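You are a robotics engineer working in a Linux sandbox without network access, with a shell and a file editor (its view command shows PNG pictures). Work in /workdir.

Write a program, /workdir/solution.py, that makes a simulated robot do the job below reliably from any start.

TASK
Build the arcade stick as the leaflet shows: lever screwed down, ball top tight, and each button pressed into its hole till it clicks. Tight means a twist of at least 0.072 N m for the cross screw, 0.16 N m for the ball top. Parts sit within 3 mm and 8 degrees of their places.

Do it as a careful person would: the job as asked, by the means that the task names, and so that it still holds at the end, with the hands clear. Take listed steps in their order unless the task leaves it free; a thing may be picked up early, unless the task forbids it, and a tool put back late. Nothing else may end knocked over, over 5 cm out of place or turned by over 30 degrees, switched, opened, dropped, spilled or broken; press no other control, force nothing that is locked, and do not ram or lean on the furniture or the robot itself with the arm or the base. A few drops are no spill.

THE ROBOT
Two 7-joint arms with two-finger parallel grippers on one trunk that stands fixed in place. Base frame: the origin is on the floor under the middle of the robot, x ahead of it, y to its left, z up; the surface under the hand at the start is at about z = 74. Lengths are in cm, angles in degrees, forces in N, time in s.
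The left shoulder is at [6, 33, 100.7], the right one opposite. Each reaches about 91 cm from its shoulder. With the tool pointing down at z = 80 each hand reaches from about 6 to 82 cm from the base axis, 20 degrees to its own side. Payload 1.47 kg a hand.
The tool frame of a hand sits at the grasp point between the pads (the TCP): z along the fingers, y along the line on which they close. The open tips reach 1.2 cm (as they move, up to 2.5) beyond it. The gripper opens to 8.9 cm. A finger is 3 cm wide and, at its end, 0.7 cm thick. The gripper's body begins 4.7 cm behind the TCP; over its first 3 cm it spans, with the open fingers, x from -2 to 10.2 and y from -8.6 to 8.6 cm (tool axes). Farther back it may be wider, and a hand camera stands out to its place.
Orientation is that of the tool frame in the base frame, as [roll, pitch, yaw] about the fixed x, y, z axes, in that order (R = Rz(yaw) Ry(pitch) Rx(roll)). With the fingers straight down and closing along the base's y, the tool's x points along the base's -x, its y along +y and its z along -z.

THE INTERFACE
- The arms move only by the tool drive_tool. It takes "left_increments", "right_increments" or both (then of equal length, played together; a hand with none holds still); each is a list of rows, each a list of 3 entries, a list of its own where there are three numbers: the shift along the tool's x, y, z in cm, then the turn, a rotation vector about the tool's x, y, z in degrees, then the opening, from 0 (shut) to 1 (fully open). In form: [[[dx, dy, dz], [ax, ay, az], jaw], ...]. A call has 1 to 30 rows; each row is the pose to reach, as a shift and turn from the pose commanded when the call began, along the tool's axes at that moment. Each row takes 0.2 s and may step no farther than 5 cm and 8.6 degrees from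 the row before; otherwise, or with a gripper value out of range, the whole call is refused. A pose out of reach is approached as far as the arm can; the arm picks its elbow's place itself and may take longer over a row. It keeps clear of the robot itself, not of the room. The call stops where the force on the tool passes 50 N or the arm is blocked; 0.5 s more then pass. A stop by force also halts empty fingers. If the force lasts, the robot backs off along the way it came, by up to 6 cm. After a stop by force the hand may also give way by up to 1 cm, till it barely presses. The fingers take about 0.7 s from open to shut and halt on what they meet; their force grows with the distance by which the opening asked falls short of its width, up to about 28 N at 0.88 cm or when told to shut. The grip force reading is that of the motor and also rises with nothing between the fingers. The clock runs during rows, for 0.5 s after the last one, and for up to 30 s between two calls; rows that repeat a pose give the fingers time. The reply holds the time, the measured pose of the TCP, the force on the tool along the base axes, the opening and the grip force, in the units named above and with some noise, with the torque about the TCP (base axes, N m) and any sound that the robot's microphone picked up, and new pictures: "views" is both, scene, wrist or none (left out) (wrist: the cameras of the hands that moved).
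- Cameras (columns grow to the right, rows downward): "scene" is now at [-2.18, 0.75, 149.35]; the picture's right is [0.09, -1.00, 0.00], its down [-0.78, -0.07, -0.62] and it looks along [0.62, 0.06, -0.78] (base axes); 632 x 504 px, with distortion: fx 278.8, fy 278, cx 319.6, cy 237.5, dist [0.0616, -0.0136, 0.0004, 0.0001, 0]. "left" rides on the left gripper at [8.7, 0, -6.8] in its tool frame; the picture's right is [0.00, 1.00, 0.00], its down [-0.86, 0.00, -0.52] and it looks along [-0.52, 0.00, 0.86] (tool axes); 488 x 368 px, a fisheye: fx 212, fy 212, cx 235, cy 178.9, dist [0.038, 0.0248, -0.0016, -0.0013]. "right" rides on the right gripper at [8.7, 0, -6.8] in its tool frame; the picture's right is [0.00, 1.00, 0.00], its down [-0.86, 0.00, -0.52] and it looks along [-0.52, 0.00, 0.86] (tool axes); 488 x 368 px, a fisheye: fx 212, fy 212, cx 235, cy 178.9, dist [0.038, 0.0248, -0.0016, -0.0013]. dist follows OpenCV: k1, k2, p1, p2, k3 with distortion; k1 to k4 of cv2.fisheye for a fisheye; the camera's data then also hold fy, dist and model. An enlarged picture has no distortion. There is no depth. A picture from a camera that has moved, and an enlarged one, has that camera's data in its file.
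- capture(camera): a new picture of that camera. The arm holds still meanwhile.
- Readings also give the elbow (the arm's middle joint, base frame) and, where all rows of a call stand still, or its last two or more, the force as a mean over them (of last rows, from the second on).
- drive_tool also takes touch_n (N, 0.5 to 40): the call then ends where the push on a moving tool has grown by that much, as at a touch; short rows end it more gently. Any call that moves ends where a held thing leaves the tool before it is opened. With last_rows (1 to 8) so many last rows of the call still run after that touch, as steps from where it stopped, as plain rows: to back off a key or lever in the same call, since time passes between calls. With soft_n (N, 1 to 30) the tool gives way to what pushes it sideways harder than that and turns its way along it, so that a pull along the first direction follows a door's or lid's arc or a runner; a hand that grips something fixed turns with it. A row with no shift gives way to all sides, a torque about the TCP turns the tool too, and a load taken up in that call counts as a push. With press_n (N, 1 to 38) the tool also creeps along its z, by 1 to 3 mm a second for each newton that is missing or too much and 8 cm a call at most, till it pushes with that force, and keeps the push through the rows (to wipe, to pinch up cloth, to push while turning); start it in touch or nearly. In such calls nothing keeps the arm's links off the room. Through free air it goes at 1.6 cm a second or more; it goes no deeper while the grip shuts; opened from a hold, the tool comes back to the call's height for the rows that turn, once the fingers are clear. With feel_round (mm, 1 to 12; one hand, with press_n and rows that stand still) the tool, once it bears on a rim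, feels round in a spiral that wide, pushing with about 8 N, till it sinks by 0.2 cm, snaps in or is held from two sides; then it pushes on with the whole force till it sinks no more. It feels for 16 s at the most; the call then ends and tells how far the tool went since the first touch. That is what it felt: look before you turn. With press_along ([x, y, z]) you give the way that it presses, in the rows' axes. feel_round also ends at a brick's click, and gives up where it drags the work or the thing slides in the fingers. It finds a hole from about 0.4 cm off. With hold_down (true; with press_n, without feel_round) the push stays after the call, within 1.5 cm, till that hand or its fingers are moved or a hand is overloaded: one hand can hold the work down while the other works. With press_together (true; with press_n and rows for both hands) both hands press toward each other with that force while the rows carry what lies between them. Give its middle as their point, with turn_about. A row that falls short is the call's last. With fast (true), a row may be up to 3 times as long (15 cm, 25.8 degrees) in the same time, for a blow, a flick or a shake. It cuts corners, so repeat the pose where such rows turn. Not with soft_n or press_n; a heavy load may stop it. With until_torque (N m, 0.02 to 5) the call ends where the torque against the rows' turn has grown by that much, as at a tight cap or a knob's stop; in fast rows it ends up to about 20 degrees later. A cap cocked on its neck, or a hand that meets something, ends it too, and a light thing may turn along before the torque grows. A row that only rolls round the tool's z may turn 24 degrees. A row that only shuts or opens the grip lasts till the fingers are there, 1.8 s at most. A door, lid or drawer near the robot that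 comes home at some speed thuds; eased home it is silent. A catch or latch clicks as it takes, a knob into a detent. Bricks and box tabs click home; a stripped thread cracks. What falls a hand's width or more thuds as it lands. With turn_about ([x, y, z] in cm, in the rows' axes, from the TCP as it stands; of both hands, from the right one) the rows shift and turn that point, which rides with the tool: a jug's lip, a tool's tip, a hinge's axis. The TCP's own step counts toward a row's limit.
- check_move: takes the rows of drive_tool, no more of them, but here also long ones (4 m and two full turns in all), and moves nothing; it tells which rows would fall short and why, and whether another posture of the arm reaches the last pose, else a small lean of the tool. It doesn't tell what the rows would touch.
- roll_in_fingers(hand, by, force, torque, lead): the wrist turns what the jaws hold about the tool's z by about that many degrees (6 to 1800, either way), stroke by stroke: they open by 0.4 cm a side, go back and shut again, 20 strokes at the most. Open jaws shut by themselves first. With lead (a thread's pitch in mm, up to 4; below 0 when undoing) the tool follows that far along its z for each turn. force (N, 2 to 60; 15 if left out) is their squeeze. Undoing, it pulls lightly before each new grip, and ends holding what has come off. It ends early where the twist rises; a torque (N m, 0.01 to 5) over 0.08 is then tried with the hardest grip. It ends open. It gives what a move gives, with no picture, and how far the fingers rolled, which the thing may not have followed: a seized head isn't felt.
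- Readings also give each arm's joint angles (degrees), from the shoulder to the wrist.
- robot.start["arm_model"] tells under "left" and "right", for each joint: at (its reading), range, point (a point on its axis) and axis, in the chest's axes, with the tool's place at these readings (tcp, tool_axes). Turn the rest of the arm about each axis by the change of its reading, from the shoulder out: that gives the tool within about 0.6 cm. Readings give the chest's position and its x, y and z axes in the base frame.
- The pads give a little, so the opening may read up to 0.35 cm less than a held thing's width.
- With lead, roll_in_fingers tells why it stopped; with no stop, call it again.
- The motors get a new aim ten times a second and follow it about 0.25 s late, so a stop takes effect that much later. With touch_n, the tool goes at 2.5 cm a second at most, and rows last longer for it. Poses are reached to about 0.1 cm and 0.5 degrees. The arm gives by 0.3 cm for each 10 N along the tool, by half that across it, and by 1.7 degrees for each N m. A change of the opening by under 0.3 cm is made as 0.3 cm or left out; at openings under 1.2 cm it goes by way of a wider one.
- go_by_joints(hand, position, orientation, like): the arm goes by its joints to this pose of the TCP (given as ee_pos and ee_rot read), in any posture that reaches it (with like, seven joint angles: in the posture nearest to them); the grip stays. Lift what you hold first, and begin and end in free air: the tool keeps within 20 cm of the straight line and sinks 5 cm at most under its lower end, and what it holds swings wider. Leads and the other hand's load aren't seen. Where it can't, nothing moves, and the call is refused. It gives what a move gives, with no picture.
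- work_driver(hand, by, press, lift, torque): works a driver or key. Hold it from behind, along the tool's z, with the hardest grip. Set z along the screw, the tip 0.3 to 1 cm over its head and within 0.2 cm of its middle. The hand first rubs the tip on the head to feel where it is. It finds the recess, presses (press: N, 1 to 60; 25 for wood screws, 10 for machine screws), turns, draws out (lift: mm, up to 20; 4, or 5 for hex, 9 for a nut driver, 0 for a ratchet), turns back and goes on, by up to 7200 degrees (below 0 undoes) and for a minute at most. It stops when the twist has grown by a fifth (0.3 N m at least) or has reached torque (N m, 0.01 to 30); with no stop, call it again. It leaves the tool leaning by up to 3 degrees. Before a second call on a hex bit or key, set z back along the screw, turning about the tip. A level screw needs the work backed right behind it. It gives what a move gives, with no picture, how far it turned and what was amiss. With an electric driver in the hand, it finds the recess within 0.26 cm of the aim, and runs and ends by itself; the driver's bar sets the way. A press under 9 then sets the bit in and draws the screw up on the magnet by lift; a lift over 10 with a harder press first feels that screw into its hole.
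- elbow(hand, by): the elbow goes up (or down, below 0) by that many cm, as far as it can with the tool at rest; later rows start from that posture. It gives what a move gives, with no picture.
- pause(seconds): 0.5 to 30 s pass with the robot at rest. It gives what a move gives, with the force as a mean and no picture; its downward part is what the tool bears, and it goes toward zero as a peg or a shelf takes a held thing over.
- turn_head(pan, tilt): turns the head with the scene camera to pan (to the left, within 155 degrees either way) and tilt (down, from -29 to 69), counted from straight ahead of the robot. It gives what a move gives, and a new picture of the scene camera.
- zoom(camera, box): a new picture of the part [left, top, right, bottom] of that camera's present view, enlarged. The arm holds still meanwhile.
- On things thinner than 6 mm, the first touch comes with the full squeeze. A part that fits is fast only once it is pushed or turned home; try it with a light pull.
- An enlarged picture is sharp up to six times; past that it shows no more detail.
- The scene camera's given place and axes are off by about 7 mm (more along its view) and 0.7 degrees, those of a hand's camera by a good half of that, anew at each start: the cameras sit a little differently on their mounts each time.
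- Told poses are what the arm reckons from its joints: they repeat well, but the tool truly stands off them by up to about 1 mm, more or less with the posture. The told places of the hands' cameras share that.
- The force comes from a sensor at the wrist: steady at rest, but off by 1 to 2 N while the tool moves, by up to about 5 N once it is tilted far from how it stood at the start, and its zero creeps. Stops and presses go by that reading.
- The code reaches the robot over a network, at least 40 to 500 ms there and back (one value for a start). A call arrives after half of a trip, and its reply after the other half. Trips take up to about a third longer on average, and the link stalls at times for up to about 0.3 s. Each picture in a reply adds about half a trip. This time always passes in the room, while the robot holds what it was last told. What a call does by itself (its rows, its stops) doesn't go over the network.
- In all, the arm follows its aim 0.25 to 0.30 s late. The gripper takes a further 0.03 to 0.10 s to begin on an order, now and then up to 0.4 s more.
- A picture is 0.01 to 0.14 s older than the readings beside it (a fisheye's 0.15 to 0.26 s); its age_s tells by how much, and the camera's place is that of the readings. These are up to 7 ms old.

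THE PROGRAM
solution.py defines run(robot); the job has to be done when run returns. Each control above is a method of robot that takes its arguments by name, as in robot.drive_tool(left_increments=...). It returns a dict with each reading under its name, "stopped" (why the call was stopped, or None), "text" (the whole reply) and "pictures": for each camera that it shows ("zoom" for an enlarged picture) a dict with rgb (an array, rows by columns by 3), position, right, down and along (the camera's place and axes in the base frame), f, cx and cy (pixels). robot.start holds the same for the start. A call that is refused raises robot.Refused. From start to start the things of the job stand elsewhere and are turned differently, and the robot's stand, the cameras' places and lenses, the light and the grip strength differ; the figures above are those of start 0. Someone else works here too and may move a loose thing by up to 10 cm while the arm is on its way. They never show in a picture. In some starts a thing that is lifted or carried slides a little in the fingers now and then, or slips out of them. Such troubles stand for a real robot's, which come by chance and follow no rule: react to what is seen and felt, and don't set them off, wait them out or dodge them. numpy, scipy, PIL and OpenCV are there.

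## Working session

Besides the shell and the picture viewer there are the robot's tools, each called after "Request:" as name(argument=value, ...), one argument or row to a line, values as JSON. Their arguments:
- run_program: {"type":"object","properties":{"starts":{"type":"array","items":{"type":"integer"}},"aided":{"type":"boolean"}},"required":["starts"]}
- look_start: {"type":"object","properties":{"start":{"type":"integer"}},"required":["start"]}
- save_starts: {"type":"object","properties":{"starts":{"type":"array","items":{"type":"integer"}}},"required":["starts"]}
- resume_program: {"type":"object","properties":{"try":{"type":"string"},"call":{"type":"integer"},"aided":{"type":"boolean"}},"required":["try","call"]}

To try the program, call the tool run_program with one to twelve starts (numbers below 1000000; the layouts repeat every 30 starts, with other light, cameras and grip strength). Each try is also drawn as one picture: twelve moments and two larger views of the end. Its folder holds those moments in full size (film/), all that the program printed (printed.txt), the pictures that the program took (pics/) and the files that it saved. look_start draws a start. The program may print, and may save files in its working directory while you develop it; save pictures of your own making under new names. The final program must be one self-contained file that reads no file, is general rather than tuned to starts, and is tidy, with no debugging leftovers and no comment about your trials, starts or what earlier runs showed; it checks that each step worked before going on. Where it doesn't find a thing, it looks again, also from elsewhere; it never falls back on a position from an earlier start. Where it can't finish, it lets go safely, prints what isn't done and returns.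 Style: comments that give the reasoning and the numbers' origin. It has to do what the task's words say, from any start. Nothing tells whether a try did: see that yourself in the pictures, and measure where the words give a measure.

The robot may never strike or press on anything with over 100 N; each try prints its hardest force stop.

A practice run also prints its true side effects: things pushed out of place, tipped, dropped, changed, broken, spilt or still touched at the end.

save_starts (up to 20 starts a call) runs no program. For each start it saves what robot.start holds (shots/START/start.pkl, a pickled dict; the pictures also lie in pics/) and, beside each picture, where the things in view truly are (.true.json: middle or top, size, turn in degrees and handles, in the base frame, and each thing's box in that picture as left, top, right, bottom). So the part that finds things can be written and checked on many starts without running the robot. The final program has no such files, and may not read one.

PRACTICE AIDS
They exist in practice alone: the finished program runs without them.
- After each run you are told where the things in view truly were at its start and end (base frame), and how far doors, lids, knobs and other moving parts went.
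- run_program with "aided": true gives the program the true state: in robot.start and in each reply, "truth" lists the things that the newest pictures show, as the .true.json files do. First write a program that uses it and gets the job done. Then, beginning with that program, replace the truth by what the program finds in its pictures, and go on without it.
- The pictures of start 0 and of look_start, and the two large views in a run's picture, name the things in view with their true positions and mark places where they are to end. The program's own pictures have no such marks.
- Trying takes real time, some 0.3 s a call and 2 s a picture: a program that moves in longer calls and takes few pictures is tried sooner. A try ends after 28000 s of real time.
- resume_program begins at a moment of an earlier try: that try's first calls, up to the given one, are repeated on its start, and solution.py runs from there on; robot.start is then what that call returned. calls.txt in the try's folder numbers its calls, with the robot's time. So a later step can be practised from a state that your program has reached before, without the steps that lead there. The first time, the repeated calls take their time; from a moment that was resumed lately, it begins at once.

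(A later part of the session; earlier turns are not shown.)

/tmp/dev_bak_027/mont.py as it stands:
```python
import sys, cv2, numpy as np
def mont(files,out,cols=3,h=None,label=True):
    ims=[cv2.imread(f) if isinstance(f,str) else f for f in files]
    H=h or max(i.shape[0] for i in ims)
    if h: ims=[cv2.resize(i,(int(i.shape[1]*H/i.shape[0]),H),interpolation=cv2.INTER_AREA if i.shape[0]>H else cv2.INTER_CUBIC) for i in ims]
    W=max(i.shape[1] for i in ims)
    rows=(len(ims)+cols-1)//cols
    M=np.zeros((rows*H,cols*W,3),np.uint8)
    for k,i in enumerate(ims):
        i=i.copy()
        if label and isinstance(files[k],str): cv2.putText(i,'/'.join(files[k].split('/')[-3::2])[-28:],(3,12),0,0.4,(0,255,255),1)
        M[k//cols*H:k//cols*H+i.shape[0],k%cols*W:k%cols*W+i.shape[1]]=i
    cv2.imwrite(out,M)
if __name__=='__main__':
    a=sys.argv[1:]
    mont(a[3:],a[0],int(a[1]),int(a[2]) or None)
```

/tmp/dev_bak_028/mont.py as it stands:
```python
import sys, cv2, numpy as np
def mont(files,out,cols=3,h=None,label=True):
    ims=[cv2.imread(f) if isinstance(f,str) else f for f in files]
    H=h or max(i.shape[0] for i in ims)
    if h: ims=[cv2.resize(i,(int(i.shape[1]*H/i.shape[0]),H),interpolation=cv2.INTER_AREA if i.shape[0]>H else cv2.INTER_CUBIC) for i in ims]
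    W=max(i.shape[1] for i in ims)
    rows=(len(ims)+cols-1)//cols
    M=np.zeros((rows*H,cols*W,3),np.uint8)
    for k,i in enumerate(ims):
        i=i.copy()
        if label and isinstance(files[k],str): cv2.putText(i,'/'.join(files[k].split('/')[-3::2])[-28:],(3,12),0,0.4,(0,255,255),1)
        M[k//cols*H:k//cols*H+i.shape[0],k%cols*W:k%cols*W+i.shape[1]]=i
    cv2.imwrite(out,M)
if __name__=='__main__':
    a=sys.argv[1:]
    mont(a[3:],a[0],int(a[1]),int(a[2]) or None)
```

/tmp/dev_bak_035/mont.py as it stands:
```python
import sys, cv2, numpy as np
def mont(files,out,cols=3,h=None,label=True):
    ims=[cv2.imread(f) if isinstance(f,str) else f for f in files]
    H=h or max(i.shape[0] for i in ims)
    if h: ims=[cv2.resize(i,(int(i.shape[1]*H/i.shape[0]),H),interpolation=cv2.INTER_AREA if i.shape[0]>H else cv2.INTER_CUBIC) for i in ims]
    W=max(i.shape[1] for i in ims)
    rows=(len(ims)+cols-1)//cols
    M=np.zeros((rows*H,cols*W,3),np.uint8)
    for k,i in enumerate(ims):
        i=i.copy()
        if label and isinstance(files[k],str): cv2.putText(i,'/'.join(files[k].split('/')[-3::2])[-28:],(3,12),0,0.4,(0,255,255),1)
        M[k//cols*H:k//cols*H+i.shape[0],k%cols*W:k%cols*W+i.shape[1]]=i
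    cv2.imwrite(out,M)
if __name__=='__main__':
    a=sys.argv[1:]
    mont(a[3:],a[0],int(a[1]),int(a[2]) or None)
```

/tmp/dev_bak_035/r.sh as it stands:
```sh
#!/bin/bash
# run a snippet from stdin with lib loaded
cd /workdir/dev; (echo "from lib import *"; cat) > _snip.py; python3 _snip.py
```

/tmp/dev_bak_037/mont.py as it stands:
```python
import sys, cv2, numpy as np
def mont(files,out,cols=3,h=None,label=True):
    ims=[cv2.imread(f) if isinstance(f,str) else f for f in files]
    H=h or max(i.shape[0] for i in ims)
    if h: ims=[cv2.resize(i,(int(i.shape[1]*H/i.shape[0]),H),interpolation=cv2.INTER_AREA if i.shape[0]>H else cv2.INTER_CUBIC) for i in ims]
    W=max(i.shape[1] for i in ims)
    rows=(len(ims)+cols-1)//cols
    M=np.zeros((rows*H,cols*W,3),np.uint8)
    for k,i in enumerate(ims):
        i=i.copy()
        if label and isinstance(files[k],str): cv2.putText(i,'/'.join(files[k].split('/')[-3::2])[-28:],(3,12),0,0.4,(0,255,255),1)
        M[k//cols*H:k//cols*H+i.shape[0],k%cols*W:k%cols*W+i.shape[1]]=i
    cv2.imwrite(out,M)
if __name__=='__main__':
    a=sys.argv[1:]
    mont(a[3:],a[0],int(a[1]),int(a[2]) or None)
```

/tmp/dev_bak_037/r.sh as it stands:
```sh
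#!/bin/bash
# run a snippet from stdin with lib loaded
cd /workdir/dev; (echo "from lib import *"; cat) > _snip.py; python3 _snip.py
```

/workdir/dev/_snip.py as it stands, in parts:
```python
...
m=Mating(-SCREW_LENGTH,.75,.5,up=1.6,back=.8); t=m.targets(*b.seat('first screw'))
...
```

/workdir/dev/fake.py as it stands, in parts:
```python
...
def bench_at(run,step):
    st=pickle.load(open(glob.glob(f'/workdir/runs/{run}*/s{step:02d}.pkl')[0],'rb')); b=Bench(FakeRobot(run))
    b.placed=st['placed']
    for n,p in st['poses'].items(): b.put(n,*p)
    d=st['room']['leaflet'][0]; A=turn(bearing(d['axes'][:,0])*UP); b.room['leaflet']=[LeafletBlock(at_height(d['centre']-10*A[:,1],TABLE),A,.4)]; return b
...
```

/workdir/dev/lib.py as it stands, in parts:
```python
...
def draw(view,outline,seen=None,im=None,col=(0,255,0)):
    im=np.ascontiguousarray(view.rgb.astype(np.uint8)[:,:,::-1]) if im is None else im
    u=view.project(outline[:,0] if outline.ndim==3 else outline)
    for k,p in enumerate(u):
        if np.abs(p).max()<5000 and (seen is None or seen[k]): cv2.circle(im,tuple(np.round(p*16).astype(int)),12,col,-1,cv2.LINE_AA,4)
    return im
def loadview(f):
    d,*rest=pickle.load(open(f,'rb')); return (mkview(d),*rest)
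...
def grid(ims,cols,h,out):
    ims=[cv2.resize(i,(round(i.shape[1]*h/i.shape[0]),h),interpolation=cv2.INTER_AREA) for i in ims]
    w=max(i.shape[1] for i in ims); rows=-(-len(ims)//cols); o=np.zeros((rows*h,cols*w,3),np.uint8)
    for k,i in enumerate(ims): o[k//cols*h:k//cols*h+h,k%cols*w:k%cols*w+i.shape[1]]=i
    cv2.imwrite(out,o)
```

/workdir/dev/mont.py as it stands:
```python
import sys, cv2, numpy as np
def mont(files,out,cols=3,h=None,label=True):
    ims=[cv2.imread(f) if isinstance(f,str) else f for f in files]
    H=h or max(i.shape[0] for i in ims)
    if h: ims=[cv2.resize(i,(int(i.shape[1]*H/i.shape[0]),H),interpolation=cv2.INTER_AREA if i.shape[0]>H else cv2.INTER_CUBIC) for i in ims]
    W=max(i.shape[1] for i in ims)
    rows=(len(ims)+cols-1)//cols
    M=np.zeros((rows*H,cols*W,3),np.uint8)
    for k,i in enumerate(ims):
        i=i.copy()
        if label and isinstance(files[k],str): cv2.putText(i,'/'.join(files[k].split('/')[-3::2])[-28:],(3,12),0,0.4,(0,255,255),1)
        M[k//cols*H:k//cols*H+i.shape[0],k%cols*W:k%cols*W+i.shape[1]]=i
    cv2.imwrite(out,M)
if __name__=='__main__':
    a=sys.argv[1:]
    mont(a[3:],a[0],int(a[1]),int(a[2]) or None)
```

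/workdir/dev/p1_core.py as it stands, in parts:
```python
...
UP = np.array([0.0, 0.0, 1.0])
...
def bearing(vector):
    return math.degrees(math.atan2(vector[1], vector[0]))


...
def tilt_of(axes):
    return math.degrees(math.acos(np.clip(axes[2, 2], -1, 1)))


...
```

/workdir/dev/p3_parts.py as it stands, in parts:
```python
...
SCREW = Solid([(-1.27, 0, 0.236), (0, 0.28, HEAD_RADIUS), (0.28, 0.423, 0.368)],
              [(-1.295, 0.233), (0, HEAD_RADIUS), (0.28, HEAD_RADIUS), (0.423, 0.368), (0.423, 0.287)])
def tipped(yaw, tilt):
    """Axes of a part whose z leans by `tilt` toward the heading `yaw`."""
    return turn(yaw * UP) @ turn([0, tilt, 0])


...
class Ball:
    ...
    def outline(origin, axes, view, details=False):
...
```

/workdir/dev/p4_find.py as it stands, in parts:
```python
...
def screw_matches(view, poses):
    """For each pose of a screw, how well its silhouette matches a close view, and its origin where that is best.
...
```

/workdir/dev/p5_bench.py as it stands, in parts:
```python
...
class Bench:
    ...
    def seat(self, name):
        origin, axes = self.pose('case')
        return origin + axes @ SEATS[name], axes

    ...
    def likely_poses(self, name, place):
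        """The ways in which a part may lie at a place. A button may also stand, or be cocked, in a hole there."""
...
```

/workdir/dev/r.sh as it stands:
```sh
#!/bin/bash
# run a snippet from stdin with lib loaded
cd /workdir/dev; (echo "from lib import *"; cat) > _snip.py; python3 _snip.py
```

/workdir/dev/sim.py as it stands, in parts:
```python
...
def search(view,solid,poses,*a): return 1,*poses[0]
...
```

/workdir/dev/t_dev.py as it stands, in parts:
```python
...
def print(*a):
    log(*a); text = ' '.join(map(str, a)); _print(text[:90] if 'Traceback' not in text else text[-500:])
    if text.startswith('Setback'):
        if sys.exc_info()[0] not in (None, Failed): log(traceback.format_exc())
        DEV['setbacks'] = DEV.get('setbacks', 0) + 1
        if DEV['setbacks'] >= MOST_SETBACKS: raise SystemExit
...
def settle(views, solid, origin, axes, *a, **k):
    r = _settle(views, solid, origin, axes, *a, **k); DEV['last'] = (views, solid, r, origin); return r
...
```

```bash
cd /workdir/dev && grep -A14 -m1 'STEP set_screw_in first' ../runs/041_start221/log.txt | cut -c1-170; R=../runs/041_start221; python3 mont.py /tmp/a.png 4 330 $R/m033_* $R/m034_* $R/m035_* $R/m037_* $R/m039_* $R/m041_* $R/m043_* $R/m062_* && echo fine; grep -h -E 'held (first|second) screw' ../runs/041_*/log.txt | grep -v '#[789][0-9]\|#1[0-9][0-9]' | sed 's/.*z \[/[/' | awk '{print $NF}' | tr '\n' ' '
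```

```text
[358 562s] STEP set_screw_in first screw (real 533)
[365 576s]  sight l first screw #32 q 0.70 err [-0.06  0.07  0.11] tilt 80.0/80
[367 581s]   lower touch off [ 0.08 -0.04  0.09] F [-0.1  0.   0.1]
[368 582s]  grip first screw l lean 0 reach 51 w 0.87 at [37.1  -7.44 76.55]
[373 588s]  sight l case #33 q 1.00 err [-0.03  0.01  0.03] tilt 0.0/0 yaw -0.3
[383 601s]  held first screw #34 q 0.67 hold [-1.22  0.02  2.05] z [ 0.36 -0.   -0.93] err [0.01 0.14 0.08] tilt 20.9/22
[387 607s]  held first screw #35 q 0.63 hold [-1.25  0.03  2.07] z [ 0.52  0.   -0.85] err [-0.22  0.1  -0.01] tilt 10.4/1
[391 609s]  sight l case #36 q 1.00 err [ 0.01  0.07 -0.  ] tilt 0.0/0 yaw -0.2
[396 614s]   lower touch off [ 0.05 -0.06  0.78] F [-0.4 -1.8 -2.7]
[401 617s]  held first screw #37 q 0.64 hold [-1.32 -0.03  2.17] z [ 0.52  0.   -0.85] err [-0.18  0.06 -0.17] tilt 0.1/9
[405 620s]  sight l case #38 q 1.00 err [ 0.02  0.05 -0.02] tilt 0.0/0 yaw -0.2
[410 625s]   lower touch off [ 0.03 -0.03  0.65] F [-0.4 -1.6 -2.6]
[415 628s]  held first screw #39 q 0.51 hold [-1.46 -0.03  2.42] z [ 0.26  0.   -0.96] err [-0.05  0.01 -0.41] tilt 15.9/9
[419 631s]  sight l case #40 q 1.00 err [-0.02  0.06 -0.  ] tilt 0.0/0 yaw -0.2
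[424 637s]   lower free off [-0.03  0.02  0.05] F [-0.4 -1.4 -0.5]
fine
26.8/28 15.2/1 10.4/14 28.5/41 18.8/20 21.7/1 5.9/21 16.1/16 0.5/1 0.3/1 0.7/1 0.9/0 24.4/25 0.2/1 1.8/2 0.4/0 2.9/3 0.3/1 1.1/1 0.5/1 22.7/24 0.2/1 19.3/20 0.7/1 10.3/11 0.5/0 14.9/15 0.4/1 5.4/6 0.9/1 0.4/0 0.3/1 0.6/1 0.1/0 7.1/8 0.2/1 1.4/1 0.8/1 20.9/22 10.4/1 0.1/9 15.9/9 14.7/15 0.8/1 26.4/27 0.4/1 8.4/9 0.2/1 5.8/6 0.6/1 1.1/2 0.3/1 0.8/1 0.2/1 
```

View /tmp/a.png

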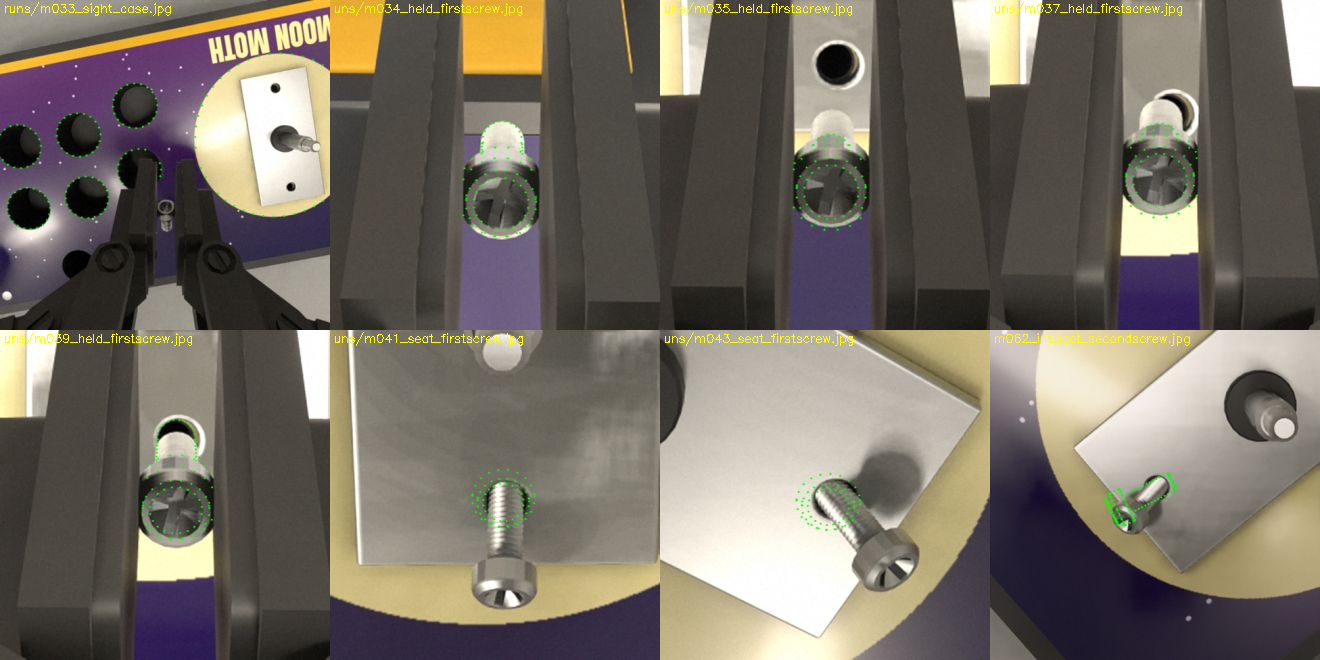

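```bash
cd /workdir/dev && ./r.sh <<'E'
from fake import *
b=bench_at('041_start221',3); R='/workdir/runs/041_start221/'
hole=b.seat('first screw')[0]; print(hole)
ims=[]
for f in sorted(glob.glob(R+'v0[46][1238]_*screw*')):
    v,o,A,o0,T=loadview(f)
    lying=b.likely_poses('first screw',hole)
    cocked=[(hole+1.05*a[:,2],a) for a in (tipped(y,t) for y in range(0,360,10) for t in (25,39))]
    m1=max(screw_matches(v,lying),key=lambda m:m[0]); m2=max(screw_matches(v,cocked),key=lambda m:m[0])
    print(f[-28:],round(m1[0],2),round(m2[0],2),m2[1]-hole,round(tilt_of(m2[2])),round(bearing(m2[2][:,2])))
    o2,A2,q=settle([v],SCREW,m2[1],m2[2],np.diag([.08,.08,.04]),[3*UP],(.1,.06,.03)); print('   share',round(q,2))
    s,o3,A3=search(v,SCREW,cocked,.2,.03); o3,A3,q=settle([v],SCREW,o3,A3,np.diag([.08,.08,.04]),[3*UP],(.1,.06,.03)); print('   edges',round(s,2),round(q,2),o3-hole,round(tilt_of(A3)),round(bearing(A3[:,2])))
    ims.append(draw(v,SCREW.outline(o2,A2,v)))
grid(ims,len(ims),260,'/tmp/a.png')
E
grep -E 'STEP set_screw|held .* screw|lower' ../runs/041_start210/log.txt | sed -n '/second/,$p' | head -16 | cut -c1-150
```

```text
[52.542 -1.4   79.493]
221/v041_seat_firstscrew.pkl 0.7 0.7 [-0.952  0.301  0.816] 39 170
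   share 0.27
   edges 0.4 0.69 [-0.758  0.274  0.814] 39 161
221/v043_seat_firstscrew.pkl 0.62 0.62 [-0.671  0.241  0.816] 39 170
   share 0.4
   edges 0.5 0.8 [-0.726  0.327  0.811] 39 161
221/v048_seat_firstscrew.pkl 0.7 0.69 [-0.857  0.158  0.816] 39 160
   share 0.45
   edges 0.36 0.66 [-0.74   0.14   0.819] 39 162
v061_inspect_secondscrew.pkl 0.53 0.51 [15.614 44.802  0.952] 25 -110
   share 0.32
   edges 0.0 0.0 [0.444 0.    0.952] 25 0
v062_inspect_secondscrew.pkl 0.65 0.67 [-0.671  0.13   0.816] 39 160
   share 0.67
   edges 0.46 0.73 [-0.761  0.146  0.815] 39 161
v063_inspect_secondscrew.pkl 0.71 0.73 [-0.642  0.186  0.816] 39 160
   share 0.79
   edges 0.42 0.79 [-0.716  0.245  0.818] 39 161
v068_inspect_secondscrew.pkl 0.51 0.49 [ 1.229 16.612  0.816] 39 170
   share 0.06
   edges 0.0 0.0 [ 0.234 -0.21   0.952] 25 0
[272 498s] STEP set_screw_in second screw (real 471)
[281 521s]   lower touch off [ 0.05 -0.03  0.05] F [-0.2  0.2  0.9]
[286 534s]   lower touch off [0.   0.05 0.24] F [0.1 0.2 0.4]
[304 572s]   lower touch off [-0.   -0.04  0.15] F [0.  0.1 0.8]
[320 602s]  held second screw #31 q 0.39 hold [-1.15  0.01  2.21] z [ 0.48 -0.01 -0.88] err [ 0.04 -0.15 -0.21] tilt 28.5/41
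[328 611s]  held second screw #32 q 0.67 hold [-1.04  0.09  2.12] z [ 0.32 -0.   -0.95] err [ 0.09 -0.08 -0.02] tilt 18.8/20
[332 618s]  held second screw #33 q 0.41 hold [-0.89  0.1   1.89] z [ 0.65 -0.   -0.76] err [-0.19 -0.13  0.24] tilt 21.7/1
[341 629s]   lower touch off [ 0.07 -0.01  0.87] F [ 0.2 -0.4  0.9]
[346 637s]  held second screw #35 q 0.58 hold [-0.9   0.05  1.93] z [ 0.57 -0.   -0.82] err [-0.13  0.2   0.11] tilt 5.9/21
[355 648s]   lower touch off [0.01 0.08 0.8 ] F [ 0.1 -0.2  1. ]
[360 652s]  held second screw #37 q 0.78 hold [-0.92  0.01  1.93] z [ 0.33  0.   -0.95] err [-0.05  0.1   0.12] tilt 16.1/16
[369 664s]   lower touch off [-0.01  0.02 -0.05] F [-0.4 -0.3  0.3]
[424 788s]   lower free off [ 0.05 -0.02  0.16] F [-0.2  0.2  0.1]
[445 823s]   lower free off [ 0.04 -0.04  0.1 ] F [0.2 0.3 0.5]
[481 883s]   lower touch off [-0.03  0.02  0.23] F [ 0.6 -0.4  0.8]
[509 1030s]   lower free off [-0.04 -0.02 -0.01] F [-0.3  0.2  0.2]
```

```bash
cd /workdir/dev && ls && wc -l p?_*.py && cat p7_steps.py
```

```text
_f.py
_snip.py
_snip2.py
base.py
bfit.py
blob.sh
cal0.pkl
cam.py
dev.sh
ds.py
ed.py
fake.py
geo1.py
geo2.py
geo3.py
kin.py
lay.py
leaflets.pkl
lib.py
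lows.py
mk.sh
mkworlds.py
mont.py
ov.py
ov2.py
p1_core.py
p2_view.py
p3_parts.py
p4_find.py
p5_bench.py
p6_handling.py
p7_steps.py
r.sh
rv.py
s.sh
sim.py
sims.sh
sum.py
t1.py
t2.py
t3.py
t4.py
t5.py
t6.py
t_blob.py
t_dev.py
t_truth.py
test_dump.py
test_find.py
test_plan.py
test_turn.py
undef.py
worlds.pkl
   486 p1_core.py
   325 p2_view.py
   150 p3_parts.py
   279 p4_find.py
   378 p5_bench.py
   344 p6_handling.py
   379 p7_steps.py
  2341 total


# ---------------------------------------------------------------- bringing the case within reach

# The driver stands on the left, and with it in its hand the left arm reaches 66 from its shoulder.
# Pressing a button takes an upright hand, which reaches 72. A little is kept in hand on both.
DRIVING_REACH, PRESSING_REACH = 64.5, 69.5
DRIVER_BERTH = 14       # the hand, turning the ball, sweeps 12 round the lever

# The case is pinched between a side of the square hole and the wall next to it, 1.6 deep.
PINCHES = ([Grip((-8, y, 0), (tip_reach(FULL_OPEN) - 1.6) * UP, FULL_OPEN, 7.26, (0, 180), (0, 8)) for y in (-5.37, 5.37)]
           + [Grip((-12.12, 0, 0), (tip_reach(6.4) - 1.6) * UP, 6.4, 4.76, (90, 270), (0, 8))])


def reach_to_spare(bench, origins, axes):
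    """By how much all the work on the case would lie within reach, for each of these places of it."""
    def gaps(points, place):
        return np.linalg.norm((origins[:, None] + np.array(points) @ axes.T - place)[..., :2], axis=2)

    holes = [hole for hole, _ in BUTTON_HOLES.values()]
    nearer = np.minimum(*(gaps(holes, hand.arm.shoulder) for hand in bench.hands))
    return np.min([DRIVING_REACH - gaps(SCREW_HOLES, bench.left.arm.shoulder).max(1), PRESSING_REACH - nearer.max(1),
                   gaps([SQUARE_HOLE], bench.middle('block'))[:, 0] - DRIVER_BERTH], 0)


def best_pinch(bench, shift, skip):
    """The grip, hand, lean and facing by which the case is best slid by `shift`; None if there is none."""
    best, way = -np.inf, None
    for grip in PINCHES:
        for hand in bench.hands:
            for lean in grip.leans:
                positions, tools = grip.poses(*bench.pose('case'), lean)
                merit = np.min([merits(hand, positions + share * shift, tools, grip.opening, grip.rise, skip=['case', *skip])
                                for share in np.linspace(0, 1, 4)], 0) - lean / 8 + 0.1 * grip.width
                if merit.max() > best:
                    best, way = merit.max(), (grip, hand, lean, merit.argmax())
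    return way


def plan_slide(bench):
    """The least slide that brings the case within reach, and the loose parts that lie in its way."""
    origin, axes = bench.pose('case')
    rim = rectangle(origin, CASE_LENGTH, CASE_WIDTH, axes, 14)[:, 0]
    rim = np.vstack([rim, origin + (np.array([(1, 1), (1, -1), (-1, 1), (-1, -1)]) * [CASE_LENGTH / 2, CASE_WIDTH / 2]) @ axes[:, :2].T])
    shifts = np.array([(x, y, 0) for x in range(-30, 7) for y in range(-20, 21)], float)
    shifts = shifts[(reach_to_spare(bench, origin + shifts, axes) > 1.5) & (shifts[:, 0] + rim[:, 0].min() > 30)]
    swept = rim + np.linspace(0, 1, 12)[:, None, None, None] * shifts[:, None]
    cost, in_way = np.linalg.norm(shifts, axis=1), {}
    for name, blocks in bench.room.items():
        if name != 'case':
            gaps = np.min([block.level_distance(swept).min(2) for block in blocks], 0)
            in_way[name] = gaps.min(0) < np.minimum(2.5, gaps[0] - 0.3)
            cost = cost + np.where(in_way[name], 10 if name in MOVING_GRIPS else np.inf, 0)     # a part to move costs as much as 10 cm
    for k in np.argsort(cost)[:12]:
        names = [name for name in in_way if in_way[name][k]]
        if cost[k] < np.inf and best_pinch(bench, shifts[k], names):
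            return shifts[k], names
    return None, []


def bring_case_within_reach(bench):
    for _ in range(3):
        origin, axes = bench.pose('case')
        if reach_to_spare(bench, origin[None], axes)[0] > 0:
            return
        shift, in_way = plan_slide(bench)
        if shift is None:
            return      # the margins are generous, so the work may still go where the case is
        for name in in_way:
            bench.room['path'] = [Block(origin + share * shift, TABLE, CASE_LENGTH, CASE_WIDTH, bearing(axes[:, 0]), 1.5)
                                  for share in np.linspace(0, 1, 5)]
            try:
                shunt(bench, name, bench.nearer_hand(bench.middle(name) + bench.seat(name)[0]))
            finally:
                del bench.room['path']
        way = best_pinch(bench, shift, ())
        if way is None:
            raise Failed('the case cannot be taken hold of')
        grip, hand = way[:2]
        close_on(bench, 'case', *way)
        start = hand.position
        hand.shift(shift, step=0.7)
        origin, axes = bench.pose('case')
        bench.put('case', origin + (hand.position - start) * [1, 1, 0], axes)
        hand.set_opening(grip.opening)
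        hand.shift(8 * UP * (level_gap(hand.position, hand.arm.shoulder) < 66) + 4 * UP)
        # The pinch is off the middle, so the case may have turned in it on the way.
        bench.sight(hand, 'case', span=4, focus=bench.seat('lever')[0] + 3 * UP)


# ---------------------------------------------------------------- the leaflet's steps

def on_case(bench, hand, point):
    """The two functions that `insert` needs for a mouth at this point of the case's frame."""
    def mouth():
        origin, axes = bench.pose('case')
        return origin + axes @ point, axes

    def aim():
        bench.sight(hand, 'case', focus=at_height(mouth()[0], CASE_TOP))
        return mouth()
    return mouth, aim


def fit_part(bench, name, mating, point):
    """Fetches a part and lowers it into the mouth at this point of the case. Returns the hand, still shut."""
    origin, axes = bench.pose('case')
    hand = fetch(bench, name, mating.targets(origin + axes @ point, axes))
    insert(bench, hand, mating, *on_case(bench, hand, point))
    return hand


def leave_seated(bench, hand):
    """Lets a part go, and checks that it has dropped into its seat."""
    name = hand.held.name
    let_go(hand, hand.held.grip.rise)
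    hand.set_opening(FULL_OPEN)
    if not bench.confirm(hand, name):
        raise Failed(f'the {name} has not dropped into its place')


def set_lever_in(bench, name):
    # The fingertips stand out 0.65 under the plate, so the lever drops by that much.
    mating = Mating(0, 2.3, 1.6, up=2.5, back=4, yaws=(0, 180), feel=True)
    leave_seated(bench, fit_part(bench, name, mating, SQUARE_HOLE))


def stand_screw_up(bench, hand):
    """Swings a screw from across the fingers to along them, by leaning its shank on a wall of the case.

    The head stays 0.7 above the case's edge and a little over a shank's radius outside it, while the hand
    turns from a lean of 50 degrees to upright. The screw turns between the pads at about 4 N. It is left
    some 6 degrees short, since past upright a corner of the pads would meet the plate before its tip is in.
    """
    if bench.peer(hand, 'case'):
        bench.sight(hand, 'case')
    walls = [(np.array([side * CASE_LENGTH / 2, along, 0]), 90 - 90 * side) for side in (-1, 1) for along in range(-6, 7, 3)]
    walls += [(np.array([along, side * CASE_WIDTH / 2, 0]), 90 * side) for side in (-1, 1) for along in range(-12, 13, 3)]

    def pose(wall, lean, out, up):
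        (point, angle), (origin, axes) = wall, bench.pose('case')
        tool = tool_axes(bearing(axes[:, 0]) + angle, lean)
        return origin + axes @ (point + out * heading(angle)) + up * UP - tool @ head, tool

    head = hand.held.origin + hand.held.axes @ hand.held.grip.point
    merit = np.min([merits(hand, *map(np.array, zip(*(pose(wall, lean, 1.5, 0.7) for wall in walls))), hand.width, 3, skip=['case'])
                    for lean in (50, 25, 0)], 0)
    merit -= 0.01 * np.array([level_gap(pose(wall, 0, 0, 0)[0], hand.position) for wall in walls])
    wall = next((walls[k] for k in np.argsort(-merit)[:6] if merit[k] > -np.inf and hand.travel(*pose(walls[k], 50, 2.5, 3.5), 3)), None)
    if wall is None:
        raise Failed('no wall of the case is free to stand the screw up on')
    held = hand.held

    def slant():
        return math.degrees(math.atan2(held.axes[0, 2], -held.axes[2, 2]))

    for gap in (0.42, 0.22, 0.05):
        head, lean = held.origin + held.axes @ held.grip.point, min(50, slant() - 15)
        hand.move(*pose(wall, lean, 1.6, 2), about=head)
        hand.move(*pose(wall, lean, 1.6, 0.7))
        hand.move(*pose(wall, lean, gap + 0.15, 0.7), step=0.3)
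        hand.move(*pose(wall, 0, gap, 0.7), about=head)
        hand.move(*pose(wall, 0, 1.5, 0.7))
        hand.move(*pose(wall, 0, 1.5, 3.5))
        swing = turn([0, slant() - 6, 0])
        held.origin, held.axes = head + swing @ (held.origin - head), swing @ held.axes
        bench.sight_held(hand)
        if slant() < 28:
            return
    raise Failed('the screw would not stand up in the fingers')


def set_screw_in(bench, name):
    point, (origin, axes) = SEATS[name], bench.pose('case')
    # The screw will be swung by about 75 degrees between the fingers, which the plan has to allow for.
    slanted = np.array([tipped(yaw, 75) for yaw in ALL_ROUND])
    hand = fetch(bench, name, Targets(origin + axes @ point + 0.8 * UP, slanted, 3.5))
    stand_screw_up(bench, hand)
    mouth, sight_case = on_case(bench, hand, point)

    def aim():
        hole, axes = sight_case()
        view = hand.camera.look(hole, 1.5)
        _, hole, _ = search(view, PLATE_HOLE, [(hole, axes)], 0.25, 0.02)
        hole, _, share = settle([view], PLATE_HOLE, hole, axes, 0.1 * LEVEL, [], (0.05, 0.03))
        return (hole, axes) if share > LEAST_SHARE else mouth()

    # Let go before its tip is through the plate and well into the case, it would topple.
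    insert(bench, hand, Mating(-SCREW_LENGTH, 0.75, 0.5, up=1.6, back=0.8), mouth, aim)
    leave_seated(bench, hand)


def drive_screw(bench, name):
    if name not in bench.placed:
        set_screw_in(bench, name)
    # A screw that stands loose in its hole has the top of its head 0.95 above the plate.
    mating, point = Mating(0, 0, 0, up=1.6, back=0.8, yaws=range(0, 360, 30)), SEATS[name] + 0.95 * UP
    origin, axes = bench.pose('case')
    hand = bench.left if bench.left.held else bench.right if bench.right.held else fetch(
        bench, 'driver', mating.targets(origin + axes @ point, axes))
    for nudge in 2.5 * NUDGES[1:6]:
        position, tool = line_up(bench, hand, mating, *on_case(bench, hand, point))
        position = position + nudge @ [heading(bearing(tool[:, 0]) + a) for a in (0, 90)]
        hand.move(position + 1.2 * UP, tool)
        hand.move(position + 0.7 * UP, tool)
        # The driver's own clutch lets go at 0.3 N m or more, well over the 0.072 that are asked for.
        hand.heard = ''
        reply = hand.read(bench.robot.work_driver(hand=hand.name, by=7200, press=12, lift=4))
        hand.move(at_height(hand.position, position[2] + 2.5), tool)
        if 'twist' in str(reply['stopped']) and 'click' in hand.heard:
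            return
    bench.placed.remove(name)       # the bit may have flicked it out, so it has to be looked for
    raise Failed(f'the {name} could not be driven home')


def put_driver_back(bench):
    for hand in bench.hands:
        if hand.held and hand.held.name == 'driver':
            def mouth():
                origin, axes = bench.pose('block')
                return origin + BLOCK_HEIGHT * UP, axes if axes[:, 1] @ bench.green_side > 0 else turn(180 * UP) @ axes

            def aim():
                bench.sight(hand, 'block')
                return mouth()

            depth = TABLE + BLOCK_HEIGHT - DRIVER_TIP
            insert(bench, hand, Mating(0, depth + 0.1, depth - 0.5, up=2.5, back=2.5, yaws=(0,), force=9), mouth, aim)
            pose = hand.held.pose(hand)
            let_go(hand, 7)
            bench.put('driver', *pose)


SHAFT_TOP = SEATS['lever'] + LEVER_HEIGHT * UP


def put_washer_on(bench, name):
    # It is let go 1.6 above its seat, where leaning fingers still clear the screws' heads.
    leave_seated(bench, fit_part(bench, name, Mating(-0.2, 2.1, 1.4, up=2, back=3, feel=True), SHAFT_TOP))


def grip_ball_on_shaft(bench):
    """Shuts a hand on the ball where the thread begins, which is 0.45 inside its hole. Returns the hand."""
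    origin, axes = bench.pose('ball')
    if level_gap(origin, bench.seat('ball')[0]) < 0.5:
        way = best_way(bench, 'ball', FITTING_GRIPS['ball'], Targets(origin, np.array([tipped(yaw, 0) for yaw in ALL_ROUND]), 1.0))
        if way is None:
            raise Failed('the ball top cannot be reached on the shaft')
        close_on(bench, 'ball', *way)
        return way[1]
    try:
        hand = fit_part(bench, 'ball', Mating(-BALL_FLAT, 0.7, 0.28, up=2, back=3), SHAFT_TOP)
    except WouldNotGoIn:
        # Its hole may lie askew, yet too low to be seen. A quarter turn brings it into view.
        free_hands(bench)
        turn_over(bench, 'ball', bench.nearer_hand(bench.middle('ball')), 85)
        raise
    hand.part_with()
    return hand


def screw_ball_on(bench, name):
    hand = grip_ball_on_shaft(bench)
    bench.forget(name)
    for _ in range(4):
        # 0.16 N m are asked for; the rest covers the error of the wrist's sensor.
        reply = hand.read(bench.robot.roll_in_fingers(hand=hand.name, by=1800, force=15, torque=0.25, lead=1.0))
        if 'twist' in str(reply['stopped']):
            break
    hand.set_opening(5)
    hand.shift(4.5 * UP)
    if 'twist' not in str(reply['stopped']) or not bench.confirm(hand, name):
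        raise Failed('the ball top did not screw down')


def set_button_in(bench, name):
    # Its foot is rounded off by 0.4, so from about that depth on it finds its way. It is let go with the
    # fingertips 1 above the case, over the caps of its neighbours.
    leave_seated(bench, fit_part(bench, name, Mating(0, 0.8, 0.35, up=2, back=3, force=5), BUTTON_HOLES[name][0]))


def press_button(bench, name):
    cap = bench.seat(name)[0] + BUTTON_HEIGHT * UP
    tools = np.array([tool_axes(facing) for facing in ALL_ROUND])
    positions = np.tile(cap + tip_reach(0) * UP, (len(tools), 1))
    options = [(merit - 0.02 * level_gap(hand.position, cap), hand, tool)
               for hand in bench.hands for merit, tool in zip(merits(hand, positions, tools, 0, 3), tools)]
    merit, hand, tool = max(options, key=lambda option: option[0])
    if merit == -np.inf:
        raise Failed(f'the {name} button is out of reach')
    hand.opening, hand.heard = 0, ''
    hand.go(positions[0] + 3 * UP, tool, 3.5)
    hand.lower(positions[0] - 0.5 * UP, tool, slowly=1.2, touch_n=4)
    if not -0.45 < hand.position[2] - positions[0, 2] < 0.7:
        raise Failed(f'the {name} button is not under the fingers')
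    # Push fits take up to about 35 N; the arm gives 0.3 cm for 10 N, so the last steps add 4 N each.
    for force in (15, 26, 33, 38, None, None):
        if 'snap' in hand.heard or 'click' in hand.heard:
            break
        if force:
            hand.hold(6, press_n=force)
        elif hand.force[2] < 42:
            hand.shift(-0.12 * UP)
    hand.shift(3 * UP)
    if 'snap' not in hand.heard and 'click' not in hand.heard:
        raise Failed(f'the {name} button did not click')


# ---------------------------------------------------------------- the whole job

def free_hands(bench):
    """After a mishap: backs off, and puts away whatever is still held."""
    for hand in bench.hands:
        if hand.position[2] < 100:
            hand.shift(4 * UP, touch_n=10)
        if hand.held and abs(hand.width - hand.held.grip.width) > 0.5:
            hand.part_with()
        if hand.held and hand.held.name == 'driver':
            put_driver_back(bench)
        elif hand.held:
            if hand.held.name in SCREWS:
                hand.held.origin, hand.held.axes = hand.held.as_taken       # set on its tip, it lies down by itself
            set_down(bench, hand, resting_places(bench, hand.held.name, hand, hand.held.tilt))


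SEATING_STEPS = (set_lever_in, set_screw_in, put_washer_on, set_button_in)


def mishaps(bench):
    """What a step can end in. A fit that has nothing to go on raises a ValueError."""
    return Failed, ValueError, bench.robot.Refused


def persist(bench, step, *arguments):
    """Does a step. After a mishap it frees the hands, looks the table over again and starts the step anew."""
    mishap = None
    for _ in range(6):
        try:
            if mishap:
                try:
                    free_hands(bench)
                except Failed:
                    bench.survey()
                    free_hands(bench)
                if step != Bench.survey:
                    bench.survey()
            if step in SEATING_STEPS and arguments[0] in bench.placed:
                return None     # it has fallen right into its place
            return step(bench, *arguments)
        except mishaps(bench) as failure:
            mishap = failure
            print(f'Setback: {mishap}.')
    raise mishap


def run(robot):
    bench = Bench(robot)
    steps = [('find the parts', Bench.survey), ('bring the case within reach', bring_case_within_reach),
             ('set the lever in', set_lever_in, 'lever')]
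    steps += [(f'set the {name} in', set_screw_in, name) for name in SCREWS]
    steps += [(f'drive the {name}', drive_screw, name) for name in SCREWS]
    steps += [('put the driver back', put_driver_back), ('put the washer on', put_washer_on, 'washer'),
              ('screw the ball top on', screw_ball_on, 'ball')]
    for name in BUTTON_HOLES:
        steps += [(f'set the {name} button in', set_button_in, name), (f'press the {name} button home', press_button, name)]
    try:
        while steps:
            persist(bench, *steps[0][1:])
            steps.pop(0)
        print('The arcade stick is built.')
    except mishaps(bench):
        print('Not done: ' + '; '.join(step[0] for step in steps) + '.')
        try:
            free_hands(bench)
        except mishaps(bench) as failure:
            print(f'Still in the hand: {failure}.')
    for hand in bench.hands:
        with contextlib.suppress(Failed):
            hand.rest()
```

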